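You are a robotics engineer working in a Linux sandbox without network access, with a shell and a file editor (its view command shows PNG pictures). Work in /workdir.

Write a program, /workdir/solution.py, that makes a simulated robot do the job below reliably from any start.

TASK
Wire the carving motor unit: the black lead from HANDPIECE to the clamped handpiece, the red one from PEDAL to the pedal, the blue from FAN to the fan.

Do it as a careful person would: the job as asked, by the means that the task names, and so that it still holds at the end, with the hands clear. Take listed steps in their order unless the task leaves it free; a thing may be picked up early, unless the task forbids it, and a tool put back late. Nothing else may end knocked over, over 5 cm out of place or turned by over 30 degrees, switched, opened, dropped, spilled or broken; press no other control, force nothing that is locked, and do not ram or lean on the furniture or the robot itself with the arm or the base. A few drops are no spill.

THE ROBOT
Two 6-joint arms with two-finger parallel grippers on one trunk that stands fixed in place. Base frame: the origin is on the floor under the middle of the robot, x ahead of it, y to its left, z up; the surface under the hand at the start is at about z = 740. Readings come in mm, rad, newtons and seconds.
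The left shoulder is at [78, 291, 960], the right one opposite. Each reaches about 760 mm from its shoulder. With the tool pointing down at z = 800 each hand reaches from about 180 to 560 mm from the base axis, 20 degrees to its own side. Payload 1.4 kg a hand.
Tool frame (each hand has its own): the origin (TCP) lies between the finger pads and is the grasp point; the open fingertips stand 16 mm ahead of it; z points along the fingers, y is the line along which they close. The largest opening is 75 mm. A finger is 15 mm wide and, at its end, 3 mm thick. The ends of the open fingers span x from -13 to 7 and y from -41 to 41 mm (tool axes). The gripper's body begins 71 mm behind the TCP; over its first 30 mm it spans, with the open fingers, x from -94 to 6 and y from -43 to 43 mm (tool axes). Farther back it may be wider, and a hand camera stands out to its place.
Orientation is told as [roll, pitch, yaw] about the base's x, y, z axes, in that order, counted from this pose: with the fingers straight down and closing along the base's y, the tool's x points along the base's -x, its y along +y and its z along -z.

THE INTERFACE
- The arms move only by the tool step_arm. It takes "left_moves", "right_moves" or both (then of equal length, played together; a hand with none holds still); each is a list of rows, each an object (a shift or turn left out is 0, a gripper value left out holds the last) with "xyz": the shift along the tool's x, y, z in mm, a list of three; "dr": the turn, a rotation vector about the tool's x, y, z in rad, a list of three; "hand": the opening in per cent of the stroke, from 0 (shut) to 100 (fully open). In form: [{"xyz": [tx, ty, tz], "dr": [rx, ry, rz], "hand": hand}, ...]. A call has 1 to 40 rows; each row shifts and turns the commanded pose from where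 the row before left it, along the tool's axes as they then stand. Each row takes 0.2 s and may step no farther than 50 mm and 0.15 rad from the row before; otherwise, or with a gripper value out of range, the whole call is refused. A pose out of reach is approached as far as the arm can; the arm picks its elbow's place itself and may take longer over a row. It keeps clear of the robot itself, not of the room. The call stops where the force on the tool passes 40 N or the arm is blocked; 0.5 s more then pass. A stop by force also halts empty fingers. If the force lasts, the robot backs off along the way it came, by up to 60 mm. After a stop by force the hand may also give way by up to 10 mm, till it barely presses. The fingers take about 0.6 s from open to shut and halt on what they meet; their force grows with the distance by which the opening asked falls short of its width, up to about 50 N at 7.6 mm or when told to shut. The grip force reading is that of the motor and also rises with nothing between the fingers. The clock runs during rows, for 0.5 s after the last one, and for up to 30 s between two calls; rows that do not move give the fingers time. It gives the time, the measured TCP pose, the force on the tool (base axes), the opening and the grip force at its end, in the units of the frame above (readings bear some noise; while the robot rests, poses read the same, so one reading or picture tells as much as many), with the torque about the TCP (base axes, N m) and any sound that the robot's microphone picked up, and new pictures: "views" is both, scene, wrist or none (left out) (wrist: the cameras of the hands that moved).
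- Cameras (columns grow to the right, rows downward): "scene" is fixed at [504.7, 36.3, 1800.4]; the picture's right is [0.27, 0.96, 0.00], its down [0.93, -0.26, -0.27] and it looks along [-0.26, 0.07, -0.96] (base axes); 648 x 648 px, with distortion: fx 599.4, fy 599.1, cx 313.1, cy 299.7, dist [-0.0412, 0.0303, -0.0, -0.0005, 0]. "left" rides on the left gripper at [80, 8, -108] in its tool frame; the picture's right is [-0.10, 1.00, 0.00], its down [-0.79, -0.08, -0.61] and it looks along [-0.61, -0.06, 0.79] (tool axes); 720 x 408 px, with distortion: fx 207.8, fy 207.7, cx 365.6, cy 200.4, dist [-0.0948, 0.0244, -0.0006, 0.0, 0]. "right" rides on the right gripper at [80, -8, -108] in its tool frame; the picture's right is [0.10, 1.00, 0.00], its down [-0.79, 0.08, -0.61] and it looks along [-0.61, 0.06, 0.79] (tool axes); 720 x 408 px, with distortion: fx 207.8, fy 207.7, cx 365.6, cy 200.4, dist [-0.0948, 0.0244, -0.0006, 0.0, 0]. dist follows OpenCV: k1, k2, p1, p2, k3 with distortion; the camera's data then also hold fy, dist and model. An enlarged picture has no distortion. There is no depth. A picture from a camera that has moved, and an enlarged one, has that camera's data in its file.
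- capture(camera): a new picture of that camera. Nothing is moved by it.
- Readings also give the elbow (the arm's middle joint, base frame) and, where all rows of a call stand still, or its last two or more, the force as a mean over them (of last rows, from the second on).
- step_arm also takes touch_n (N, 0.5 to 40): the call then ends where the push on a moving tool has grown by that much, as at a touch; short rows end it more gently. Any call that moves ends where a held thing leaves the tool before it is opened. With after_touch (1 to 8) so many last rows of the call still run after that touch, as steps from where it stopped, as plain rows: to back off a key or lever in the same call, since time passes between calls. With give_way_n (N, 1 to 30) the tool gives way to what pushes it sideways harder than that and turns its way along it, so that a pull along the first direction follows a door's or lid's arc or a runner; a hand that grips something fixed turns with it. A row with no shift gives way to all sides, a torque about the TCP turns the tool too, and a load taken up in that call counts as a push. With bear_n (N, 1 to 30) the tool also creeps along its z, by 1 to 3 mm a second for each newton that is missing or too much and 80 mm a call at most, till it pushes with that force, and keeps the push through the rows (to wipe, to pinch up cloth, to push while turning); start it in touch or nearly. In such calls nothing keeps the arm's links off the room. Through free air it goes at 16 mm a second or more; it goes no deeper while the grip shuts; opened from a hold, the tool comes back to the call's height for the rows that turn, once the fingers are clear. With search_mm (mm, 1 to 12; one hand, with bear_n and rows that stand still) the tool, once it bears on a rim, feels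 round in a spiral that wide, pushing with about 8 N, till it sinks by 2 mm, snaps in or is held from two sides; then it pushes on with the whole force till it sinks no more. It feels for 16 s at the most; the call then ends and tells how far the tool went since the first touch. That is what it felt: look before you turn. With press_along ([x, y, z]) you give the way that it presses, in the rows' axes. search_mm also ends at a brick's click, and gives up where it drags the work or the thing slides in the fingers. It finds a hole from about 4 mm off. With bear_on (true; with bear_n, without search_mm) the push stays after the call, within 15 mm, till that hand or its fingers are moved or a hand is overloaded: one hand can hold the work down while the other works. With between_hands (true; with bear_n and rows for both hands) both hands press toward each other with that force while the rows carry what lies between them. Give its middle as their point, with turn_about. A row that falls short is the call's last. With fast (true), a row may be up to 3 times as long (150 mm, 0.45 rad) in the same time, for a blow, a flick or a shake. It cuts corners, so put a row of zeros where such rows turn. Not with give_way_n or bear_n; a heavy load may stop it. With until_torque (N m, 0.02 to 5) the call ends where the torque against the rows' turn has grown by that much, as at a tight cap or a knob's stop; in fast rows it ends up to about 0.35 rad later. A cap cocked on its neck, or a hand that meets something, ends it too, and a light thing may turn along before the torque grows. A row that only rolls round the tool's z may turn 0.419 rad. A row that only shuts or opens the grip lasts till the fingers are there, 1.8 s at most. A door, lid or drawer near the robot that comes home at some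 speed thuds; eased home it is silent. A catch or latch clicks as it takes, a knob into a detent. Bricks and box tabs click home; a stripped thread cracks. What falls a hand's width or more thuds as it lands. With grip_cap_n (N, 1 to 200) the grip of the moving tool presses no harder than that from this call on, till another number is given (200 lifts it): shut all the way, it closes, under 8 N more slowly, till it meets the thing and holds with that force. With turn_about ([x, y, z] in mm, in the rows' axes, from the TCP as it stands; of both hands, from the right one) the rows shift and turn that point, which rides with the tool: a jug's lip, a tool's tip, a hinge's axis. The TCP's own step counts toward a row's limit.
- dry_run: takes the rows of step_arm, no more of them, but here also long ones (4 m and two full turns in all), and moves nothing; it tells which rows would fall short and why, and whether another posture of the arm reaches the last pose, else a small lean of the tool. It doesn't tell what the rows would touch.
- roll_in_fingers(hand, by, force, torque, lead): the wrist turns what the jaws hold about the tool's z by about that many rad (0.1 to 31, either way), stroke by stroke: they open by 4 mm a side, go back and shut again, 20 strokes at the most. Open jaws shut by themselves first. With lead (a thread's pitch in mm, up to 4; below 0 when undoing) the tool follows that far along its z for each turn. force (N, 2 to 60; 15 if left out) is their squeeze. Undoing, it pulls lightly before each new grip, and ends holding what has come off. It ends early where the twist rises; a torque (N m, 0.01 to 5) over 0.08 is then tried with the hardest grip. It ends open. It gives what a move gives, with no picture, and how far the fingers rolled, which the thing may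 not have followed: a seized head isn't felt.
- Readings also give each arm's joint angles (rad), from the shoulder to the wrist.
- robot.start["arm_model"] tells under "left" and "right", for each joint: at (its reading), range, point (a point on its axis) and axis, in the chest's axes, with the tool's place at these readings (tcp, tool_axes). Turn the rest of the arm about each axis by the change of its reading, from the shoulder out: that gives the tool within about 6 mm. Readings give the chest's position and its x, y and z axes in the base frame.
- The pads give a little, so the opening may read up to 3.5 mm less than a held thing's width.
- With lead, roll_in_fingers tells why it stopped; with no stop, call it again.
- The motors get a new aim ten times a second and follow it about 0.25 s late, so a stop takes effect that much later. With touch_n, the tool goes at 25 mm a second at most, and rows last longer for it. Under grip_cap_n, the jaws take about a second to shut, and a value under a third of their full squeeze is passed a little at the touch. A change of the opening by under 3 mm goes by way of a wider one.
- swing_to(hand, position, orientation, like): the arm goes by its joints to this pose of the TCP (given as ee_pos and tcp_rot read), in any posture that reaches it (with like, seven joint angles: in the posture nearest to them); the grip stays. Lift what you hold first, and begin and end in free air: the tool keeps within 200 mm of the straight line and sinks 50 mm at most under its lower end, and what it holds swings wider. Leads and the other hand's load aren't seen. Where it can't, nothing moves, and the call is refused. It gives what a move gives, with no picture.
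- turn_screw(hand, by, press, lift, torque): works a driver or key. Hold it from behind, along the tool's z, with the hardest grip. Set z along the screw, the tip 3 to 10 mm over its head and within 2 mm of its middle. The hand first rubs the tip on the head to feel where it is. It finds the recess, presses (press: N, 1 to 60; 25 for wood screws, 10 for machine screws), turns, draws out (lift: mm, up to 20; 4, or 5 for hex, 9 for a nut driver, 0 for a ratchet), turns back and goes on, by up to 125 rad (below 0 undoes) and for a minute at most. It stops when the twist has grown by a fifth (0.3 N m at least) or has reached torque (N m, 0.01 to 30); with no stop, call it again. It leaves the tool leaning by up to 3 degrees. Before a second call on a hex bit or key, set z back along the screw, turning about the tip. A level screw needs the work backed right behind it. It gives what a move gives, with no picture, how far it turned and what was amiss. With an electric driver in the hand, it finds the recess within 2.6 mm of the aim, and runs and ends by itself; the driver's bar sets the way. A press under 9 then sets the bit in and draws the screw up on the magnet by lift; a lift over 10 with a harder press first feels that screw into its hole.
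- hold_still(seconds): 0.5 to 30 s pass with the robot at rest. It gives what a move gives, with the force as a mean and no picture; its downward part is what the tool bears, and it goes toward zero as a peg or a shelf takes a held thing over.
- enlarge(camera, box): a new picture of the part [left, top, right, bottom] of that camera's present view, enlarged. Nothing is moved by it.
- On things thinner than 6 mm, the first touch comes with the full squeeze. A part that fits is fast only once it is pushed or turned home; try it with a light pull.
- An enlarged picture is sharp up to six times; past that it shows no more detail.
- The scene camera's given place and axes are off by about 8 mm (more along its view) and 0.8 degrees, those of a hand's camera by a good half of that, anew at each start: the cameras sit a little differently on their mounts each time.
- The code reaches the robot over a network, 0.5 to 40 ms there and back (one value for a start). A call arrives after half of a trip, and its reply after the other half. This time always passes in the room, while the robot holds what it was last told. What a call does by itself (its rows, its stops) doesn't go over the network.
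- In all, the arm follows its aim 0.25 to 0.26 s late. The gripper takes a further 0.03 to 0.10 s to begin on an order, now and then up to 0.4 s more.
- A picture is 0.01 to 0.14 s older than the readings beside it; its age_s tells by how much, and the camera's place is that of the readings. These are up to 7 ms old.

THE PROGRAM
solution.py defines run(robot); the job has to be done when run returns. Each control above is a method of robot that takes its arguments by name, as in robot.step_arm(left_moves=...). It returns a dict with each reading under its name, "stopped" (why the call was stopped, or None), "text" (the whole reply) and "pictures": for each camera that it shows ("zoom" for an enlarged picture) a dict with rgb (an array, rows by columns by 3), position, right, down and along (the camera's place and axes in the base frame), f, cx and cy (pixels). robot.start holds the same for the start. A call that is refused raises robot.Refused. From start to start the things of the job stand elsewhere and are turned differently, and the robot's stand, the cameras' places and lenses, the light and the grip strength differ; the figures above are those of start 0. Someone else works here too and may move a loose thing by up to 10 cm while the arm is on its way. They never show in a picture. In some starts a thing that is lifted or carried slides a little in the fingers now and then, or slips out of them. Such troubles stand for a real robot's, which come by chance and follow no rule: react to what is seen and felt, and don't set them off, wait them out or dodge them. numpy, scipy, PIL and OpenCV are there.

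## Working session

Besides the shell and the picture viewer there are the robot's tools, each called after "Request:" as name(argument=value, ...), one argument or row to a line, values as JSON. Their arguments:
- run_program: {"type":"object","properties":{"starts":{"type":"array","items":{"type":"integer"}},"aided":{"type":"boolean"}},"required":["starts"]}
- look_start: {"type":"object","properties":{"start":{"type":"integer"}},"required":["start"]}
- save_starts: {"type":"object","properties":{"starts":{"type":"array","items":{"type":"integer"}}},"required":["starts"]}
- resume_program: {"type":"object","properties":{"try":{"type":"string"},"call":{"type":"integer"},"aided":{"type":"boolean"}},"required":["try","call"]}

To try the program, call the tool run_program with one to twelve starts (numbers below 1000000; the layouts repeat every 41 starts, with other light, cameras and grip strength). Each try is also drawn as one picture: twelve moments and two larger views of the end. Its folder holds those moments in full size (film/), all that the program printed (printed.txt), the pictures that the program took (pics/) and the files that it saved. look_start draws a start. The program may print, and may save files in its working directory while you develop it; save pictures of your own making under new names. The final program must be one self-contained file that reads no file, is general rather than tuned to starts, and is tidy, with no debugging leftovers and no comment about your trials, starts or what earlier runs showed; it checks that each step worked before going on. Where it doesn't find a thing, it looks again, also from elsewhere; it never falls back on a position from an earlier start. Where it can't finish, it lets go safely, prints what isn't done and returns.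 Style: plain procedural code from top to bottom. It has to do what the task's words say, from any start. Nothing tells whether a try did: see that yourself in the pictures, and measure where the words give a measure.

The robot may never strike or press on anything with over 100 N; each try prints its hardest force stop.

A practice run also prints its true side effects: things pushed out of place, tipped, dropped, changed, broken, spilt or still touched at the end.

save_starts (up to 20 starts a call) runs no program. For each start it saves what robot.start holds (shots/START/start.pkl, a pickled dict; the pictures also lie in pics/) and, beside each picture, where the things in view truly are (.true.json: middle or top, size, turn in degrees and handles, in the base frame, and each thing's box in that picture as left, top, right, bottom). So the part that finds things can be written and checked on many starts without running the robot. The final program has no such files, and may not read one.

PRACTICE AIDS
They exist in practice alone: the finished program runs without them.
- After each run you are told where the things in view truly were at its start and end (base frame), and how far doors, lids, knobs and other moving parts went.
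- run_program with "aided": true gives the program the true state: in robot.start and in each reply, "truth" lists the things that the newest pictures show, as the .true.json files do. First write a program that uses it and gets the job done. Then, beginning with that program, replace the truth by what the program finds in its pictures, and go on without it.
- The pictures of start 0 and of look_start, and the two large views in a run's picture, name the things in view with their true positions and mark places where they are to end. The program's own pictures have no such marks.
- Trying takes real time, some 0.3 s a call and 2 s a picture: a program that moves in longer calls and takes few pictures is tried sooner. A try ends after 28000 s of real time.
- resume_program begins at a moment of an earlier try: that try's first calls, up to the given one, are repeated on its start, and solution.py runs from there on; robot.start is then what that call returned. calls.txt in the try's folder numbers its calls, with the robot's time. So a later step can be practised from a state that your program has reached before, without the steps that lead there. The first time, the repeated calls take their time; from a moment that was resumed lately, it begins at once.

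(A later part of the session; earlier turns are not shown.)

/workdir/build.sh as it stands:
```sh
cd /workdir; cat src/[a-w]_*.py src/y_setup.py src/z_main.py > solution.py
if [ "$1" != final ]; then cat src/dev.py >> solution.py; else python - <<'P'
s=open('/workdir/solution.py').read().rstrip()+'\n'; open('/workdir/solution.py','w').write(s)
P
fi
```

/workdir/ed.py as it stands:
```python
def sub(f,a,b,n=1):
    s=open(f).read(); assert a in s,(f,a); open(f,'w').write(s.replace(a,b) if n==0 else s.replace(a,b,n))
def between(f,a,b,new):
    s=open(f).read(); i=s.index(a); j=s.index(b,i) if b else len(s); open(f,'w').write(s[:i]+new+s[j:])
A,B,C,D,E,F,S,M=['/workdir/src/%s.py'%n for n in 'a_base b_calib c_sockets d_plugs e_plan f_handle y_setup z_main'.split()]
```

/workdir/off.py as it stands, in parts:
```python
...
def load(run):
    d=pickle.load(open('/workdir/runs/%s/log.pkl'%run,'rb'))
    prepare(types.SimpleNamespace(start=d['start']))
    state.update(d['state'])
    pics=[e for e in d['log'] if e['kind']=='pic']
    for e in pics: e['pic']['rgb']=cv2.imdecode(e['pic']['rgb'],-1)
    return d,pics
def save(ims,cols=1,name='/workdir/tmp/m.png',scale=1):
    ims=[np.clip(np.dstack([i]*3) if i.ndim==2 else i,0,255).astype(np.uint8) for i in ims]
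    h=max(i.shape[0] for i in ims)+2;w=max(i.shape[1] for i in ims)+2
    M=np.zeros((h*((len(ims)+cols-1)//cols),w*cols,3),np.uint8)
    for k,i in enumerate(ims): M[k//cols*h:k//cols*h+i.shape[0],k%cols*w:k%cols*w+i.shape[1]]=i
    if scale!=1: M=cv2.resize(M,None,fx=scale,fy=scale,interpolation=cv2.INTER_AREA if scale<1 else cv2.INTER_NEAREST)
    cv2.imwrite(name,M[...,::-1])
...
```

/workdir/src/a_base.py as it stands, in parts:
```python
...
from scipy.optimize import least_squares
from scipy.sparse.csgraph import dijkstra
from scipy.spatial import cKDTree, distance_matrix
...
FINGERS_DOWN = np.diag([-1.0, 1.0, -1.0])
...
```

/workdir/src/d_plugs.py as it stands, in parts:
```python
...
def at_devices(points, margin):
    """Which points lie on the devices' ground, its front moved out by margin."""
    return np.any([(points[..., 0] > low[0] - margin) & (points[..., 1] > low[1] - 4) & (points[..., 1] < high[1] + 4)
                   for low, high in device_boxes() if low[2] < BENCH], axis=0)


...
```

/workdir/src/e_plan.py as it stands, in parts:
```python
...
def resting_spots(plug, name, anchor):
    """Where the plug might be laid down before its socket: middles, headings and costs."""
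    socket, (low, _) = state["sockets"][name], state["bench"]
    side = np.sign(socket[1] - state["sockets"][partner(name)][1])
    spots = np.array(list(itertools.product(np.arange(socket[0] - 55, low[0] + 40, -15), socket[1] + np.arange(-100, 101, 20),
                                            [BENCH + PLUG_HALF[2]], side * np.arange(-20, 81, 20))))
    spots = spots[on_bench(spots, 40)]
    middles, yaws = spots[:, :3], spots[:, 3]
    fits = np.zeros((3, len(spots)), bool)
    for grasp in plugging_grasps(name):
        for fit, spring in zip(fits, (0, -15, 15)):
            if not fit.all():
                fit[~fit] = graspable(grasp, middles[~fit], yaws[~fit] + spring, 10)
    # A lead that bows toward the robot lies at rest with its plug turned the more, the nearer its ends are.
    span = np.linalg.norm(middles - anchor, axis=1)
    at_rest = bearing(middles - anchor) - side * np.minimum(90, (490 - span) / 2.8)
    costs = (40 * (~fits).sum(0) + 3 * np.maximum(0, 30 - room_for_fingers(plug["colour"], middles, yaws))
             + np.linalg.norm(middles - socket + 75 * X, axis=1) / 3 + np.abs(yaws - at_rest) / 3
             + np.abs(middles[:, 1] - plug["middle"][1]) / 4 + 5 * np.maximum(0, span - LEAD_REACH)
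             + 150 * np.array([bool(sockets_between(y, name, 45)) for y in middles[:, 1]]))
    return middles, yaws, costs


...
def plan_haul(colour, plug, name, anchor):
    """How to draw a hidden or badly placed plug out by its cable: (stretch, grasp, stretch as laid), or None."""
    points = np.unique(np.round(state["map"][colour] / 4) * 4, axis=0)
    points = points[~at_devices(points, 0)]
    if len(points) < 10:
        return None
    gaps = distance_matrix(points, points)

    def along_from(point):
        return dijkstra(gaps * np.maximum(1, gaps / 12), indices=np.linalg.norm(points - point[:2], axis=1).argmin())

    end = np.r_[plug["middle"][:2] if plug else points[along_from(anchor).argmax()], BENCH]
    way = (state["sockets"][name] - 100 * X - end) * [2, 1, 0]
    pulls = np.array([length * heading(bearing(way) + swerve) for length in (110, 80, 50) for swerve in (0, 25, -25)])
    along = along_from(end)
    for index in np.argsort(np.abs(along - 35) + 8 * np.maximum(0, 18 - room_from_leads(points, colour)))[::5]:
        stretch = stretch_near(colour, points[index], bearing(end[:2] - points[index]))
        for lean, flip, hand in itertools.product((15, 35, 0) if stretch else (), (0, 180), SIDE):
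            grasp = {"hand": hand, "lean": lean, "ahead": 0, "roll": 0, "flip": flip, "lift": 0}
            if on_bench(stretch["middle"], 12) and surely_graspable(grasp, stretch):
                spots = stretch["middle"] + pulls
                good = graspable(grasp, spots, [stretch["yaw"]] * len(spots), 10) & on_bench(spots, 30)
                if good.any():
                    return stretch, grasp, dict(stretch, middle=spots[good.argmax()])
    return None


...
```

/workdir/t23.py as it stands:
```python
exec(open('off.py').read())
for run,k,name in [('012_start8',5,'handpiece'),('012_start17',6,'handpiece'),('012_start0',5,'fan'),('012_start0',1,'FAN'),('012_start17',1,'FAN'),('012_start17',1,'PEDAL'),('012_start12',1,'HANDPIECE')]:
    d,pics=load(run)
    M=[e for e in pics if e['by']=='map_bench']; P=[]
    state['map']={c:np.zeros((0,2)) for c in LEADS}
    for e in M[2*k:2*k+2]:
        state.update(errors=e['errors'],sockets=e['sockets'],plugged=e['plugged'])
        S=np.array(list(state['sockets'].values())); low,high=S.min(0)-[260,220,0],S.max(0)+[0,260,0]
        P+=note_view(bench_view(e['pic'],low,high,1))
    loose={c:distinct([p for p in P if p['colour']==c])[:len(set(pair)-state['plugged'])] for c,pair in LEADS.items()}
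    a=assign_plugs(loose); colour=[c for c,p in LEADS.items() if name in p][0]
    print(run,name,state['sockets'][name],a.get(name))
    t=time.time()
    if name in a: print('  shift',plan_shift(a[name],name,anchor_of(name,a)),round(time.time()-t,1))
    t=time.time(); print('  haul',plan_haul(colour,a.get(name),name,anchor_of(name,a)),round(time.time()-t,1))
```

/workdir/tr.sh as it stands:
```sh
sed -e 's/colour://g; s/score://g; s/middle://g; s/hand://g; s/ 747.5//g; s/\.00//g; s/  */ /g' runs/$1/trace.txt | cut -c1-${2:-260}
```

View /workdir/tmp/m.png

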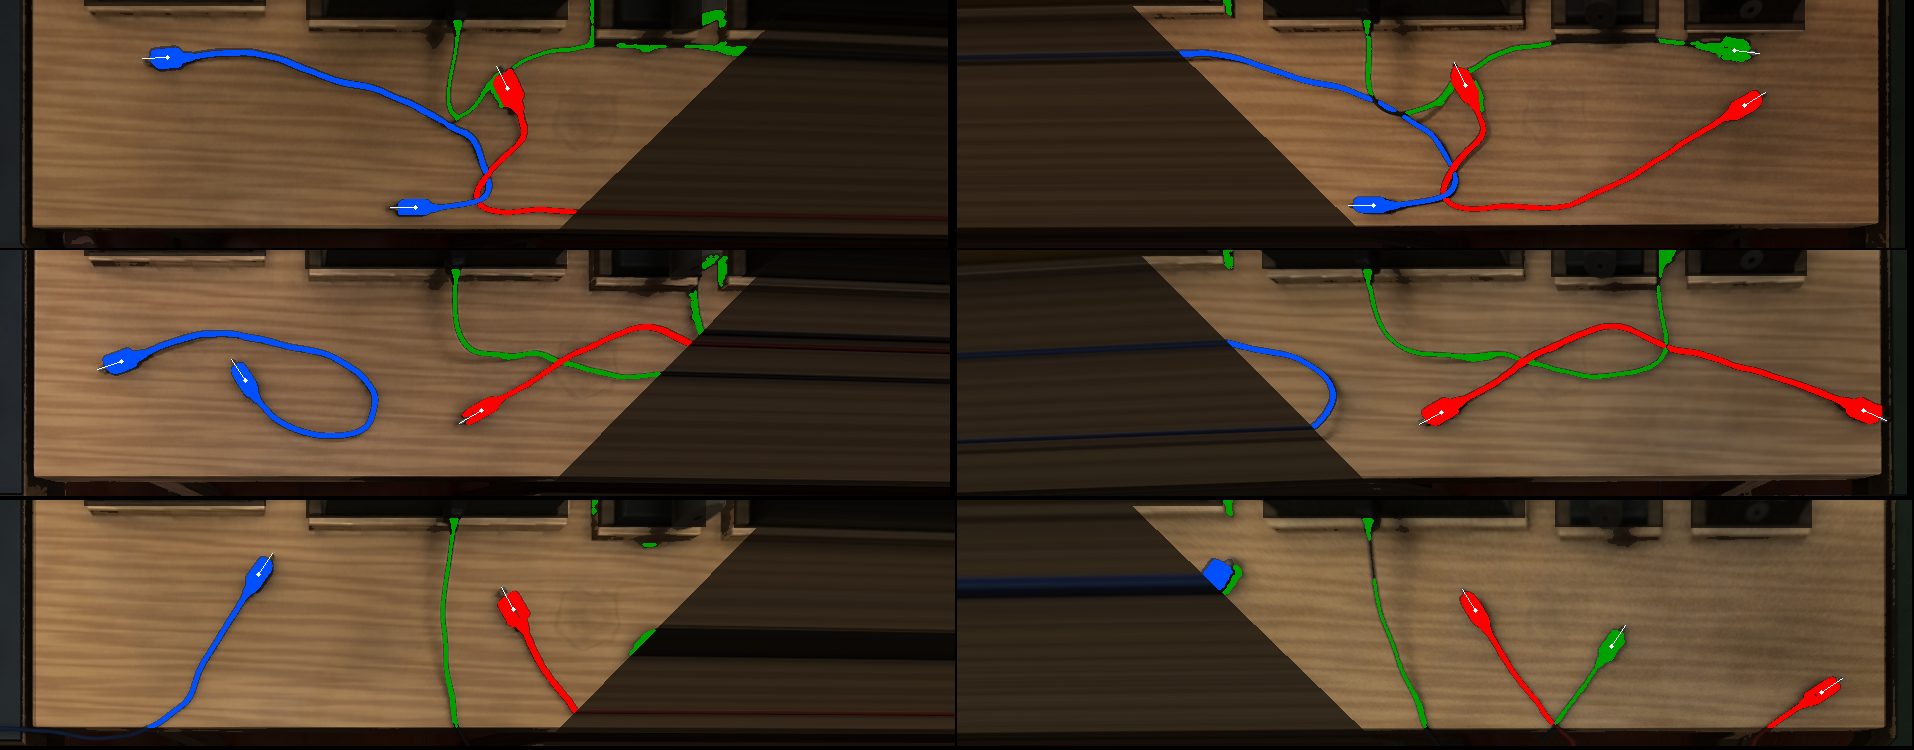

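```bash
cd /workdir && python - <<'P'
exec(open('ed.py').read())
sub(D,'(points[..., 1] > low[1] - 4) & (points[..., 1] < high[1] + 4)','(points[..., 1] > low[1] - 26) & (points[..., 1] < high[1] + 26)')
sub(D,'''"""Which points lie on the devices' ground, its front moved out by margin."""''','''"""Which points lie in the row of devices, its front moved out by margin."""''')
sub(A,'import dijkstra','import connected_components, dijkstra')
between(E,'    points = points[~at_devices(points, 0)]','    def along_from','''    points = points[~at_devices(points, 0)]
    if len(points) < 10:
        return None
    _, pieces = connected_components(distance_matrix(points, points) < 22)
    sizes = np.bincount(pieces)
    points = points[sizes[pieces] >= min(40, sizes.max())]
    gaps = distance_matrix(points, points)

''')
sub(E,'np.abs(yaws - at_rest) / 3','((yaws - at_rest) / 7) ** 2')
sub(E,'3 * np.maximum(0, 30 - room_for_fingers','3 * np.maximum(0, 26 - room_for_fingers')
P
sh build.sh; python t23.py | sed -e "s/np.float[0-9]*//g; s/array//g; s/'//g; s/\(\.[0-9]\)[0-9]*/\1/g" | sed -n '5p;10p;16p;19p'
```

```text
  haul ({colour: black, cable: True, middle: ([ 354. , -155.6,  747.5]), yaw: (8.7)}, {hand: right, lean: 15, ahead: 0, roll: 0, flip: 0, lift: 0}, {colour: black, cable: True, middle: ([ 315.6, -123.6,  747.5]), yaw: (8.7)}) 0.2
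  shift ({hand: left, lean: 15, ahead: 3.5, roll: 12, flip: 0, lift: 2.5}, {colour: blue, score: (0.8), middle: ([373.9, 170.1, 747.5]), yaw: (-0.0)}) 1.3
  shift ({hand: right, lean: 45, ahead: 6.5, roll: -12, flip: 0, lift: 2.5}, {colour: red, score: (0.9), middle: ([353.8,  15.1, 747.5]), yaw: (40.0)}) 2.0
  shift ({hand: left, lean: 15, ahead: 3.5, roll: 0, flip: 0, lift: 4.0}, {colour: black, score: (0.8), middle: ([415.9, 183.3, 747.5]), yaw: (40.0)}) 1.8
```

Request:
run_program(
  starts=[0,1,4,8,10,14,17,19],
  aided=true,
)

```text
start 0: the program ran to its end; ended at 770 s after 471 calls; force stops 0; side effects: none; picture: runs/016_start0/film.png
truly, at the start (base frame, mm): red lead middle [308.0, -14.0, 743.0]; red plug middle [330.0, 215.0, 747.0], turned -1.0 degrees; red plug middle [287.0, -243.0, 747.0], turned 16.0 degrees; blue lead middle [368.0, 225.0, 743.0]; blue plug middle [312.0, 448.0, 747.0], turned 104.0 degrees; blue plug middle [425.0, 2.0, 748.0], turned -75.0 degrees; black lead middle [406.0, -18.0, 743.0]; black plug middle [420.0, 211.0, 747.0], turned 97.0 degrees; black plug middle [395.0, -248.0, 747.0], turned 79.0 degrees; carving motor unit middle [521.0, 110.0, 800.0], turned -90.0 degrees; clamped handpiece middle [504.0, -100.0, 772.0], turned -90.0 degrees; dust fan middle [529.0, 370.0, 837.0], turned -90.0 degrees; speed pedal middle [516.0, -240.0, 765.0], turned -90.0 degrees
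truly, at the end (base frame, mm): red lead middle [337.0, -106.0, 754.0]; red plug middle [444.0, 32.0, 780.0], turned 30.0 degrees; red plug middle [435.0, -240.0, 763.0], turned -130.0 degrees; blue lead middle [339.0, 252.0, 758.0]; blue plug middle [458.0, 335.0, 772.0], turned -90.0 degrees; blue plug middle [444.0, 188.0, 780.0], turned -90.0 degrees; black lead middle [315.0, 1.0, 759.0]; black plug middle [442.0, 110.0, 780.0], turned 85.0 degrees; black plug middle [411.0, -101.0, 785.0], turned 136.0 degrees; gold ball burr middle [325.0, 595.0, 770.0], turned -90.0 degrees; blue taper burr middle [325.0, 635.0, 771.0], turned -90.0 degrees; dust fan middle [529.0, 370.0, 837.0], turned -90.0 degrees; pierced panel middle [360.0, -650.0, 794.0], turned 0.0 degrees; burr block middle [325.0, 635.0, 750.0], turned -90.0 degrees; collet spindle middle [325.0, 675.0, 789.0], turned -90.0 degrees; lantern post middle [243.0, -700.0, 810.0], turned 0.0 degrees
t=770 maps 12 presses [10, 1, 1, 1, 1, 1]
real 1200 s, cpu 42 s, pics 91

start 1: the program ran to its end; ended at 921 s after 556 calls; force stops 2, the hardest at 40 N; side effects: none; picture: runs/016_start1/film.png
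truly, at the start (base frame, mm): red lead middle [409.0, -129.0, 743.0]; red plug middle [429.0, 100.0, 747.0], turned -1.0 degrees; red plug middle [389.0, -358.0, 747.0], turned 16.0 degrees; blue lead middle [359.0, -17.0, 744.0]; blue plug middle [348.0, 211.0, 747.0], turned -39.0 degrees; blue plug middle [361.0, -246.0, 747.0], turned -105.0 degrees; black lead middle [355.0, 42.0, 743.0]; black plug middle [414.0, 263.0, 747.0], turned -90.0 degrees; black plug middle [296.0, -180.0, 747.0], turned -77.0 degrees; gold ball burr middle [325.0, 445.0, 770.0], turned -90.0 degrees; blue taper burr middle [325.0, 485.0, 771.0], turned -90.0 degrees; collet spindle middle [325.0, 525.0, 789.0], turned -90.0 degrees; burr block middle [325.0, 485.0, 750.0], turned -90.0 degrees; ribbed lock ring middle [170.0, 450.0, 755.0], turned -90.0 degrees; nose tip middle [200.0, 525.0, 745.0], turned -90.0 degrees; clamped handpiece middle [504.0, -250.0, 772.0], turned -90.0 degrees
truly, at the end (base frame, mm): red lead middle [336.0, -254.0, 759.0]; red plug middle [445.0, -118.0, 780.0], turned -130.0 degrees; red plug middle [434.0, -390.0, 763.0], turned -157.0 degrees; blue lead middle [355.0, 63.0, 760.0]; blue plug middle [459.0, 185.0, 772.0], turned -90.0 degrees; blue plug middle [444.0, 38.0, 781.0], turned -13.0 degrees; black lead middle [329.0, -117.0, 762.0]; black plug middle [445.0, -40.0, 780.0], turned 90.0 degrees; black plug middle [409.0, -250.0, 784.0], turned 89.0 degrees; gold ball burr middle [325.0, 445.0, 770.0], turned -90.0 degrees; blue taper burr middle [325.0, 485.0, 771.0], turned -90.0 degrees; collet spindle middle [325.0, 525.0, 789.0], turned -90.0 degrees; ribbed lock ring middle [170.0, 450.0, 755.0], turned -90.0 degrees; burr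 block middle [325.0, 485.0, 750.0], turned -90.0 degrees; nose tip middle [200.0, 525.0, 745.0], turned -90.0 degrees; speed pedal middle [517.0, -390.0, 765.0], turned -90.0 degrees
t=921 maps 17 presses [10, 1, 1, 1, 1, 1]
real 1422 s, cpu 56 s, pics 109

start 4: the program ran to its end; ended at 793 s after 482 calls; force stops 0; side effects: none; picture: runs/016_start4/film.png
truly, at the start (base frame, mm): red lead middle [384.0, -159.0, 743.0]; red plug middle [386.0, 71.0, 747.0], turned 4.0 degrees; red plug middle [382.0, -388.0, 747.0], turned 21.0 degrees; blue lead middle [463.0, 63.0, 743.0]; blue plug middle [455.0, 292.0, 747.0], turned 105.0 degrees; blue plug middle [471.0, -167.0, 747.0], turned 120.0 degrees; black lead middle [343.0, 42.0, 743.0]; black plug middle [334.0, 272.0, 747.0], turned 95.0 degrees; black plug middle [351.0, -188.0, 747.0], turned 39.0 degrees; gold ball burr middle [375.0, 445.0, 770.0], turned -90.0 degrees; blue taper burr middle [375.0, 485.0, 771.0], turned -90.0 degrees; ribbed lock ring middle [220.0, 450.0, 755.0], turned -90.0 degrees; collet spindle middle [375.0, 525.0, 789.0], turned -90.0 degrees; burr block middle [375.0, 485.0, 750.0], turned -90.0 degrees; nose tip middle [250.0, 525.0, 745.0], turned -90.0 degrees; drive coupling middle [150.0, 530.0, 750.0], turned -90.0 degrees
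truly, at the end (base frame, mm): red lead middle [389.0, -246.0, 757.0]; red plug middle [494.0, -118.0, 780.0], turned 19.0 degrees; red plug middle [484.0, -390.0, 763.0], turned -176.0 degrees; blue lead middle [390.0, 105.0, 758.0]; blue plug middle [509.0, 185.0, 772.0], turned -90.0 degrees; blue plug middle [495.0, 38.0, 780.0], turned -90.0 degrees; black lead middle [368.0, -135.0, 755.0]; black plug middle [492.0, -41.0, 779.0], turned 92.0 degrees; black plug middle [460.0, -250.0, 784.0], turned 90.0 degrees; gold ball burr middle [375.0, 445.0, 770.0], turned -90.0 degrees; blue taper burr middle [375.0, 485.0, 771.0], turned -90.0 degrees; collet spindle middle [375.0, 525.0, 789.0], turned -90.0 degrees; burr block middle [375.0, 485.0, 750.0], turned -90.0 degrees; speed pedal middle [568.0, -390.0, 765.0], turned -90.0 degrees; dust fan middle [579.0, 220.0, 837.0], turned -90.0 degrees; clamped handpiece middle [555.0, -250.0, 772.0], turned -90.0 degrees
t=793 maps 13 presses [10, 1, 1, 1, 1, 1]
real 1275 s, cpu 42 s, pics 93

start 8: the program ran to its end; ended at 1387 s after 857 calls; force stops 1, the hardest at 40 N; side effects: none; picture: runs/016_start8/film.png
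truly, at the start (base frame, mm): red lead middle [387.0, -61.0, 745.0]; red plug middle [411.0, 157.0, 749.0], turned 2.0 degrees; red plug middle [356.0, -282.0, 747.0], turned -168.0 degrees; blue lead middle [393.0, 71.0, 743.0]; blue plug middle [428.0, 294.0, 747.0], turned -102.0 degrees; blue plug middle [384.0, -151.0, 747.0], turned 116.0 degrees; black lead middle [413.0, -44.0, 743.0]; black plug middle [378.0, 181.0, 748.0], turned -77.0 degrees; black plug middle [421.0, -272.0, 747.0], turned 58.0 degrees; gold ball burr middle [325.0, 495.0, 770.0], turned -90.0 degrees; blue taper burr middle [325.0, 535.0, 771.0], turned -90.0 degrees; collet spindle middle [325.0, 575.0, 789.0], turned -90.0 degrees; burr block middle [325.0, 535.0, 750.0], turned -90.0 degrees; ribbed lock ring middle [170.0, 500.0, 755.0], turned -90.0 degrees; clamped handpiece middle [504.0, -200.0, 772.0], turned -90.0 degrees; nose tip middle [200.0, 575.0, 745.0], turned -90.0 degrees
truly, at the end (base frame, mm): red lead middle [390.0, -153.0, 763.0]; red plug middle [444.0, -67.0, 780.0], turned 87.0 degrees; red plug middle [434.0, -338.0, 763.0], turned -54.0 degrees; blue lead middle [399.0, 88.0, 767.0]; blue plug middle [460.0, 235.0, 772.0], turned 90.0 degrees; blue plug middle [443.0, 86.0, 780.0], turned 94.0 degrees; black lead middle [314.0, -91.0, 763.0]; black plug middle [444.0, 10.0, 780.0], turned -119.0 degrees; black plug middle [408.0, -200.0, 785.0], turned -146.0 degrees; gold ball burr middle [325.0, 495.0, 770.0], turned -90.0 degrees; blue taper burr middle [325.0, 535.0, 771.0], turned -90.0 degrees; ribbed lock ring middle [170.0, 500.0, 755.0], turned -90.0 degrees; collet spindle middle [325.0, 575.0, 789.0], turned -90.0 degrees; burr block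 middle [325.0, 535.0, 750.0], turned -90.0 degrees; nose tip middle [200.0, 575.0, 745.0], turned -90.0 degrees; speed pedal middle [517.0, -340.0, 765.0], turned -90.0 degrees
t=1387 maps 15 presses [1, 19, 1, 1, 1, 10]
real 2154 s, cpu 64 s, pics 131

start 10: the program ran to its end; ended at 645 s after 346 calls; force stops 0; side effects: none; picture: runs/016_start10/film.png
truly, at the start (base frame, mm): red lead middle [459.0, -196.0, 743.0]; red plug middle [435.0, 32.0, 747.0], turned 45.0 degrees; red plug middle [477.0, -424.0, 747.0], turned -98.0 degrees; blue lead middle [495.0, 26.0, 743.0]; blue plug middle [493.0, 256.0, 747.0], turned 93.0 degrees; blue plug middle [498.0, -204.0, 747.0], turned -172.0 degrees; black lead middle [429.0, -48.0, 744.0]; black plug middle [391.0, 178.0, 747.0], turned -47.0 degrees; black plug middle [507.0, -262.0, 748.0], turned -62.0 degrees; ribbed lock ring middle [270.0, 450.0, 755.0], turned -90.0 degrees; gold ball burr middle [425.0, 445.0, 770.0], turned -90.0 degrees; blue taper burr middle [425.0, 485.0, 771.0], turned -90.0 degrees; collet spindle middle [425.0, 525.0, 789.0], turned -90.0 degrees; nose tip middle [300.0, 525.0, 745.0], turned -90.0 degrees; burr block middle [425.0, 485.0, 750.0], turned -90.0 degrees; drive coupling middle [200.0, 530.0, 750.0], turned -90.0 degrees
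truly, at the end (base frame, mm): red lead middle [435.0, -254.0, 745.0]; red plug middle [474.0, -127.0, 751.0], turned -90.0 degrees; red plug middle [495.0, -459.0, 747.0], turned -164.0 degrees; blue lead middle [459.0, 47.0, 744.0]; blue plug middle [500.0, 247.0, 747.0], turned -21.0 degrees; blue plug middle [524.0, 19.0, 747.0], turned -32.0 degrees; black lead middle [419.0, -130.0, 765.0]; black plug middle [543.0, -40.0, 779.0], turned -15.0 degrees; black plug middle [511.0, -250.0, 785.0], turned -91.0 degrees; ribbed lock ring middle [270.0, 450.0, 755.0], turned -90.0 degrees; gold ball burr middle [425.0, 445.0, 770.0], turned -90.0 degrees; nose tip middle [300.0, 525.0, 745.0], turned -90.0 degrees; blue taper burr middle [425.0, 485.0, 771.0], turned -90.0 degrees; drive coupling middle [200.0, 530.0, 750.0], turned -90.0 degrees; collet spindle middle [425.0, 525.0, 789.0], turned -90.0 degrees; burr block middle [425.0, 485.0, 750.0], turned -90.0 degrees
Not done: no plug is in the socket PEDAL
Not done: no plug is in the socket pedal
Not done: no plug is in the socket FAN
Not done: no plug is in the socket fan
t=645 maps 17 presses [2, 1, 0, 0, 0, 0]
real 971 s, cpu 55 s, pics 90

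start 14: the program ran to its end; ended at 872 s after 499 calls; force stops 0; side effects: none; picture: runs/016_start14/film.png
truly, at the start (base frame, mm): red lead middle [484.0, 82.0, 743.0]; red plug middle [434.0, 307.0, 747.0], turned 90.0 degrees; red plug middle [512.0, -145.0, 747.0], turned 81.0 degrees; blue lead middle [430.0, 212.0, 744.0]; blue plug middle [380.0, 436.0, 747.0], turned -31.0 degrees; blue plug middle [479.0, -12.0, 747.0], turned -106.0 degrees; black lead middle [405.0, 230.0, 743.0]; black plug middle [418.0, 459.0, 747.0], turned -102.0 degrees; black plug middle [392.0, 1.0, 747.0], turned 30.0 degrees; lantern post middle [297.0, -650.0, 810.0], turned 0.0 degrees; lantern post middle [343.0, -650.0, 810.0], turned 0.0 degrees; pierced panel middle [460.0, -600.0, 794.0], turned 0.0 degrees; pierced panel middle [460.0, -630.0, 794.0], turned 0.0 degrees; pierced panel middle [460.0, -660.0, 794.0], turned 0.0 degrees; post block middle [320.0, -695.0, 752.0], turned -90.0 degrees; lantern post middle [343.0, -740.0, 810.0], turned 0.0 degrees
truly, at the end (base frame, mm): red lead middle [484.0, -3.0, 750.0]; red plug middle [544.0, 82.0, 780.0], turned 90.0 degrees; red plug middle [463.0, -200.0, 750.0], turned 37.0 degrees; blue lead middle [319.0, 255.0, 720.0]; blue plug middle [379.0, 438.0, 749.0], turned -40.0 degrees; blue plug middle [431.0, 129.0, 748.0], turned -92.0 degrees; black lead middle [423.0, 72.0, 766.0]; black plug middle [544.0, 160.0, 780.0], turned 132.0 degrees; black plug middle [510.0, -49.0, 786.0], turned 89.0 degrees; lantern post middle [297.0, -650.0, 810.0], turned 0.0 degrees; lantern post middle [343.0, -650.0, 810.0], turned 0.0 degrees; pierced panel middle [460.0, -600.0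, 794.0], turned 0.0 degrees; ribbed lock ring middle [270.0, 650.0, 755.0], turned -90.0 degrees; gold ball burr middle [425.0, 645.0, 770.0], turned -90.0 degrees; pierced panel middle [460.0, -630.0, 794.0], turned 0.0 degrees; pierced panel middle [460.0, -660.0, 794.0], turned 0.0 degrees
Not done: no plug is in the socket pedal
Not done: no plug is in the socket FAN
Not done: no plug is in the socket fan
t=872 maps 17 presses [1, 3, 1, 9, 0, 0]
real 1255 s, cpu 53 s, pics 99

start 17: the program ran to its end; ended at 539 s after 279 calls; force stops 1, the hardest at 40 N; side effects: none; picture: runs/016_start17/film.png
truly, at the start (base frame, mm): red lead middle [327.0, -102.0, 743.0]; red plug middle [376.0, 122.0, 747.0], turned 85.0 degrees; red plug middle [271.0, -325.0, 747.0], turned 77.0 degrees; blue lead middle [301.0, 219.0, 743.0]; blue plug middle [333.0, 447.0, 747.0], turned 77.0 degrees; blue plug middle [266.0, -8.0, 747.0], turned -124.0 degrees; black lead middle [323.0, -31.0, 744.0]; black plug middle [279.0, 195.0, 748.0], turned -79.0 degrees; black plug middle [358.0, -258.0, 747.0], turned -60.0 degrees; clamped handpiece middle [454.0, -100.0, 772.0], turned -90.0 degrees; speed pedal middle [466.0, -240.0, 765.0], turned -90.0 degrees; carving motor unit middle [471.0, 110.0, 800.0], turned -90.0 degrees; dust fan middle [479.0, 370.0, 837.0], turned -90.0 degrees
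truly, at the end (base frame, mm): red lead middle [298.0, -150.0, 780.0]; red plug middle [319.0, -61.0, 756.0], turned -148.0 degrees; red plug middle [318.0, -270.0, 747.0], turned -153.0 degrees; blue lead middle [292.0, 150.0, 746.0]; blue plug middle [307.0, 358.0, 747.0], turned -15.0 degrees; blue plug middle [383.0, 100.0, 747.0], turned -39.0 degrees; black lead middle [298.0, -1.0, 765.0]; black plug middle [394.0, 110.0, 780.0], turned -90.0 degrees; black plug middle [360.0, -100.0, 785.0], turned -93.0 degrees; dust fan middle [479.0, 370.0, 837.0], turned -90.0 degrees; gold ball burr middle [275.0, 595.0, 770.0], turned -90.0 degrees; pierced panel middle [310.0, -650.0, 794.0], turned 0.0 degrees; blue taper burr middle [275.0, 635.0, 771.0], turned -90.0 degrees; burr block middle [275.0, 635.0, 750.0], turned -90.0 degrees; pierced panel middle [310.0, -680.0, 794.0], turned 0.0 degrees; ribbed lock ring middle [120.0, 600.0, 755.0], turned -90.0 degrees
Not done: no plug is in the socket PEDAL
Not done: no plug is in the socket pedal
Not done: no plug is in the socket FAN
Not done: no plug is in the socket fan
t=539 maps 17 presses [1, 1, 0, 0, 0, 0]
real 863 s, cpu 62 s, pics 86

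start 19: the program ran to its end; ended at 910 s after 564 calls; force stops 0; side effects: mm blue lead b on the floor; mm black lead b on the floor; mm blue lead a is still touched; picture: runs/016_start19/film.png
truly, at the start (base frame, mm): red lead middle [354.0, 11.0, 744.0]; red plug middle [322.0, 238.0, 747.0], turned -83.0 degrees; red plug middle [372.0, -219.0, 747.0], turned 53.0 degrees; blue lead middle [346.0, 125.0, 743.0]; blue plug middle [387.0, 350.0, 747.0], turned 99.0 degrees; blue plug middle [304.0, -101.0, 747.0], turned -138.0 degrees; black lead middle [275.0, -5.0, 743.0]; black plug middle [290.0, 224.0, 747.0], turned 90.0 degrees; black plug middle [259.0, -234.0, 747.0], turned 59.0 degrees; carving motor unit middle [471.0, 110.0, 800.0], turned -90.0 degrees; clamped handpiece middle [454.0, -100.0, 772.0], turned -90.0 degrees; speed pedal middle [466.0, -240.0, 765.0], turned -90.0 degrees; dust fan middle [479.0, 370.0, 837.0], turned -90.0 degrees
truly, at the end (base frame, mm): red lead middle [277.0, -91.0, 743.0]; red plug middle [361.0, 79.0, 747.0], turned -78.0 degrees; red plug middle [371.0, -269.0, 747.0], turned -145.0 degrees; blue lead middle [192.0, 165.0, 54.0]; blue plug middle [76.0, 110.0, 148.0], turned -126.0 degrees; blue plug middle [200.0, 362.0, 7.0], turned 26.0 degrees; black lead middle [201.0, 115.0, 53.0]; black plug middle [202.0, -36.0, 54.0], turned 31.0 degrees; dust fan middle [479.0, 370.0, 837.0], turned -90.0 degrees; gold ball burr middle [275.0, 595.0, 770.0], turned -90.0 degrees; blue taper burr middle [275.0, 635.0, 771.0], turned -90.0 degrees; pierced panel middle [310.0, -650.0, 794.0], turned 0.0 degrees; burr block middle [275.0, 635.0, 750.0], turned -90.0 degrees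; collet spindle middle [275.0, 675.0, 789.0], turned -90.0 degrees; pierced panel middle [310.0, -680.0, 794.0], turned 0.0 degrees; lantern post middle [193.0, -700.0, 810.0], turned 0.0 degrees
Not done: no plug is in the socket HANDPIECE
Not done: no plug is in the socket handpiece
Not done: no plug is in the socket PEDAL
Not done: no plug is in the socket pedal
Not done: no plug is in the socket FAN
Not done: no plug is in the socket fan
t=910 maps 17 presses [18, 0, 0, 0, 0, 0]
real 1465 s, cpu 49 s, pics 94
```

```bash
cd /workdir && cat > aims.py <<'P'
import sys
exec(open('off.py').read())
for run in sorted(glob.glob('runs/%s_start*'%sys.argv[1])):
    d=pickle.load(open(run+'/log.pkl','rb')); last=None
    for e in d['log']:
        if e['kind']!='aim': continue
        first=last is None or not np.array_equal(last['tip'],e['tip']); last=e
        if not first and not e.get('ok'): continue
        if len(sys.argv)>2 and first and e.get('ok'): continue
        t=e['true']; lean=-Rotation.from_matrix(e['pose'][1]@FINGERS_DOWN).as_euler('yxz',degrees=True)[0]
        print(run[14:],e['n'],e['name'],e['hand'][0],'%.0f'%lean,'OK' if e.get('ok') else '--',t and (np.array(t['centre'])+[25,0,0]-e['tsock']).astype(int),t and t['tilt'],' '.join('%.0f'%p[0] for p in e.get('path',[])), np.abs(e['path'][:,1:]).max(0).round() if 'path' in e else '')
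P
python aims.py 016
```

```text
0 114 HANDPIECE l 45 -- [-7 -2  5] 79 1 2 4 4 4 5 6 6 8 8 9 4 [2. 3.]
0 289 HANDPIECE l 46 OK [-3 -1 -1] 95 -1 0 1 3 6 8 12 9 7 9 [3. 2.]
0 318 handpiece r 37 OK [ 1  3 -1] 91 -3 -3 -1 2 4 9 6 4 6 [5. 3.]
0 346 PEDAL l 46 OK [ 0 -2  0] 91 -3 -3 -2 1 4 9 5 3 5 [4. 2.]
0 375 pedal r 37 OK [0 0 0] 91 -1 -0 1 3 5 8 10 11 11 10 11 [1. 2.]
0 408 FAN l 47 OK [ 0 -1 -3] 92 1 1 2 3 4 5 7 12 9 9 9 [3. 3.]
0 450 fan l 51 OK [-3  0  2] 92 -1 2 2 2 3 6 8 10 12 11 10 11 [1. 3.]
1 97 HANDPIECE r 46 -- [-10   2   0] 91 -3 -1 1 3 8 13 15 18 19 21 16 [4. 2.]
1 331 HANDPIECE r 46 OK [-4  2  2] 91 -3 0 1 3 6 8 13 9 7 10 [4. 3.]
1 386 handpiece r 38 OK [-6  0  2] 92 -1 1 2 3 5 7 11 13 12 11 10 11 [1. 3.]
1 432 PEDAL r 47 OK [1 4 1] 89 -3 -3 -1 1 3 9 5 4 5 [3. 3.]
1 460 pedal r 38 OK [-5  0  2] 91 -0 2 4 5 5 6 7 10 13 15 13 13 14 [2. 3.]
1 505 FAN l 47 OK [-3 -1  4] 85 0 2 2 3 5 7 9 13 10 8 10 [3. 2.]
1 536 fan l 51 OK [-2 -3  1] 92 -1 1 2 2 5 6 8 14 10 10 10 [2. 3.]
10 97 HANDPIECE r 45 OK [-6  0  3] 92 -2 2 3 3 5 7 9 12 17 12 10 12 [4. 4.]
10 139 handpiece r 38 OK [-3 -2  1] 92 -1 -0 -0 2 4 8 13 10 8 10 [1. 3.]
10 259 HANDPIECE r 45 OK [0 1 0] 95 -5 -4 -1 1 6 3 1 3 [4. 2.]
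14 114 HANDPIECE l 46 OK [-1 -3  2] 91 -1 -1 -1 2 4 5 7 9 8 8 8 [5. 2.]
14 145 handpiece l 38 -- [-3 -2  1] 94 0 2 2 3 4 6 8 9 10 11 4 [4. 5.]
14 177 handpiece l 38 OK [-4  0  0] 94 -1 1 4 4 5 6 9 12 17 13 10 13 [5. 4.]
14 211 PEDAL l 46 OK [3 0 0] 90 -6 -5 -4 1 -1 -2 -1 [4. 3.]
14 322 pedal r 37 -- [-4  0  3] 79 -1 -2 4 8 11 12 12 9 [3. 5.]
17 149 HANDPIECE r 46 OK [-5  1  3] 92 -1 1 2 2 5 7 10 16 11 7 10 [5. 4.]
17 192 handpiece l 19 OK [ 0 -2 -2] 92 0 2 2 2 4 8 16 11 8 11 [5. 3.]
19 96 HANDPIECE r 46 -- [-13   1   2] 92 -0 2 4 6 9 11 11 12 14 15 17 18 19 11 [4. 3.]
19 360 HANDPIECE r 46 -- [-11   1   4] 80 1 4 6 8 8 9 11 11 12 14 16 18 20 22 14 [7. 2.]
4 97 HANDPIECE r 46 -- [-8  0  1] 91 -1 2 3 4 5 6 10 12 15 16 18 13 [5. 2.]
4 266 HANDPIECE r 46 OK [-1 -1  0] 88 -2 -1 -1 1 4 5 10 7 5 7 [3. 2.]
4 306 handpiece r 37 OK [-1  1  1] 93 -2 -2 -1 2 5 7 8 7 7 8 [2. 2.]
4 372 PEDAL r 47 OK [0 0 3] 91 0 0 1 1 2 4 7 13 10 9 10 [2. 2.]
4 403 pedal r 37 OK [ 1  1 -2] 93 -4 -3 -2 1 4 9 5 4 5 [3. 4.]
4 434 FAN l 46 OK [ 1 -3 -1] 91 -5 -4 -0 3 7 4 3 4 [4. 3.]
4 461 fan l 51 OK [-6 -2  1] 92 2 3 3 3 4 8 10 12 14 12 12 13 [4. 3.]
8 99 HANDPIECE r 45 OK [-6  2  1] 92 -1 -1 1 3 4 7 9 14 11 9 11 [3. 2.]
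8 141 handpiece r 37 -- [-3  2  4] 81 -1 -0 1 3 5 8 9 10 8 6 [3. 2.]
8 287 handpiece r 38 -- [0 1 1] 92 -5 -2 2 13 12 [1. 8.]
8 468 handpiece r 38 OK [1 1 0] 97 -3 -2 -1 0 3 5 6 6 3 2 3 [1. 3.]
8 499 PEDAL r 47 OK [-1  1  3] 93 -1 2 2 2 3 6 8 10 16 12 10 12 [2. 3.]
8 559 pedal r 38 OK [-1 -2  0] 92 -1 1 1 2 3 5 8 11 11 11 10 11 [3. 2.]
8 591 FAN r 46 OK [0 2 1] 93 -4 -3 -1 4 10 5 2 5 [5. 3.]
8 648 fan l 52 -- [-4 -1  1] 92 -1 1 4 6 7 7 8 10 12 14 15 18 14 [4. 3.]
8 840 fan l 50 OK [2 0 1] 92 -6 -6 -2 -0 4 1 1 1 [3. 2.]
```

```bash
cd /workdir && cat > pw.py <<'P'
# pw.py cols scale run:n,n,n ... : the pictures at or last before these calls
import sys
exec(open('off.py').read())
ims=[]
for a in sys.argv[3:]:
  run,ns=a.split(':'); d,pics=load(run if '_' in run else '%s_start%s'%tuple(run.split('.')))
  for n in ns.split(','):
    n,_,k=n.partition('~'); i=max(j for j,e in enumerate(pics) if e['n']<=int(n))
    for e in pics[i-int(k or 1)+1:i+1]:
        im=np.ascontiguousarray((255*(e['pic']['rgb'][::-1,::-1]/255)**.75).astype(np.uint8)); cv2.putText(im,'%s #%d'%(run,e['n']),(5,28),0,1,(255,255,0),2); ims.append(im)
save(ims,int(sys.argv[1]),scale=float(sys.argv[2]))
P
python pw.py 4 0.5 016.0:115~4 016.1:98~4 016.4:98~4 016.8:142~4 016.8:649~4 016.14:323~4; sh tr.sh 016_start4 200 | grep -v map_bench | sed -n '12,45p'
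```

```text
 #22 39.3 ["left joints allow a turn about the tool's z of: [2.618, -1.571]"]
 #25 41.6 ["left joints allow a turn about the tool's z of: [1.92, -2.443]"]
 #28 44.1 ["left joints allow a turn about the tool's z of: [1.571, -2.793]"]
 #29 47.5 ["right joints allow a turn about the tool's z of: [1.047, -3.142]"]
 #32 49.7 ["right joints allow a turn about the tool's z of: [1.571, -2.618]"]
 #35 51.9 ["right joints allow a turn about the tool's z of: [2.443, -1.92]"]
 #38 54.4 ["right joints allow a turn about the tool's z of: [2.793, -1.571]"]
#38 t=54 survey_sockets() -> True
 #39 61.7 ["left joints allow a turn about the tool's z of: [2.793, -1.396]"]
 #41 63.8 ["right joints allow a turn about the tool's z of: [1.92, -2.269]"]
 #43 67.4 ["right joints allow a turn about the tool's z of: [2.618, -1.571]"]
 #44 69.7 ["left joints allow a turn about the tool's z of: [2.618, -1.571]"]
 #45 71.9 ["left joints allow a turn about the tool's z of: [2.618, -1.571]"]
 #46 76.0 ["left joints allow a turn about the tool's z of: [1.571, -2.618]"]
 #47 79.2 ["right joints allow a turn about the tool's z of: [1.745, -2.443]"]
 #48 81.5 ["right joints allow a turn about the tool's z of: [1.745, -2.443]"]
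 #49 84.6 ["right joints allow a turn about the tool's z of: [1.92, -2.269]"]
 #51 87.6 ["left joints allow a turn about the tool's z of: [2.793, -1.396]"]
#52 t=88 plan_shift(FAN) -> ({left,lean:30,ahead:5,roll:12,flip:0,lift:2.50}, {blue,0.77,[442.1 18.8],yaw:-20})
 #53 92.2 ["right joints allow a turn about the tool's z of: [2.618, -1.571]"]
 #54 96.2 ["left joints allow a turn about the tool's z of: [1.396, -0.349]"]
#55 t=96 look_near(left) -> {blue,0.92,[ 467.1 -168.7 ],yaw:-87}
 true [471.0, -167.0, 747.0] 90 err [-3.9 -1.7 0.5]
 #56 98.6 ["left joints allow a turn about the tool's z of: [1.396, -2.793]"]
 #57 101.0 ["left joints allow a turn about the tool's z of: [1.396, -2.793]"]
 #58 102.3 ["left joints allow a turn about the tool's z of: [1.396, -2.793]"]
#58 t=102 set_gap(left) -> 14
 pose ([ 466.7 -166.8 764.7], att[-31. 13. -87.]) tip z 5.8
 #59 104.6 ["left joints allow a turn about the tool's z of: [1.396, -2.793]"]
#59 t=105 pick() -> ([ 5. -0. 12.3], [-0.9 -0. 0.5])
 #60 108.6 ["left joints allow a turn about the tool's z of: [2.443, -1.745]"]
 #61 111.5 ["left joints allow a turn about the tool's z of: [2.443, -1.745]"]
 #62 113.2 ["left joints allow a turn about the tool's z of: [2.443, -1.745]"]
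#62 t=113 set_gap(left) -> 28
```

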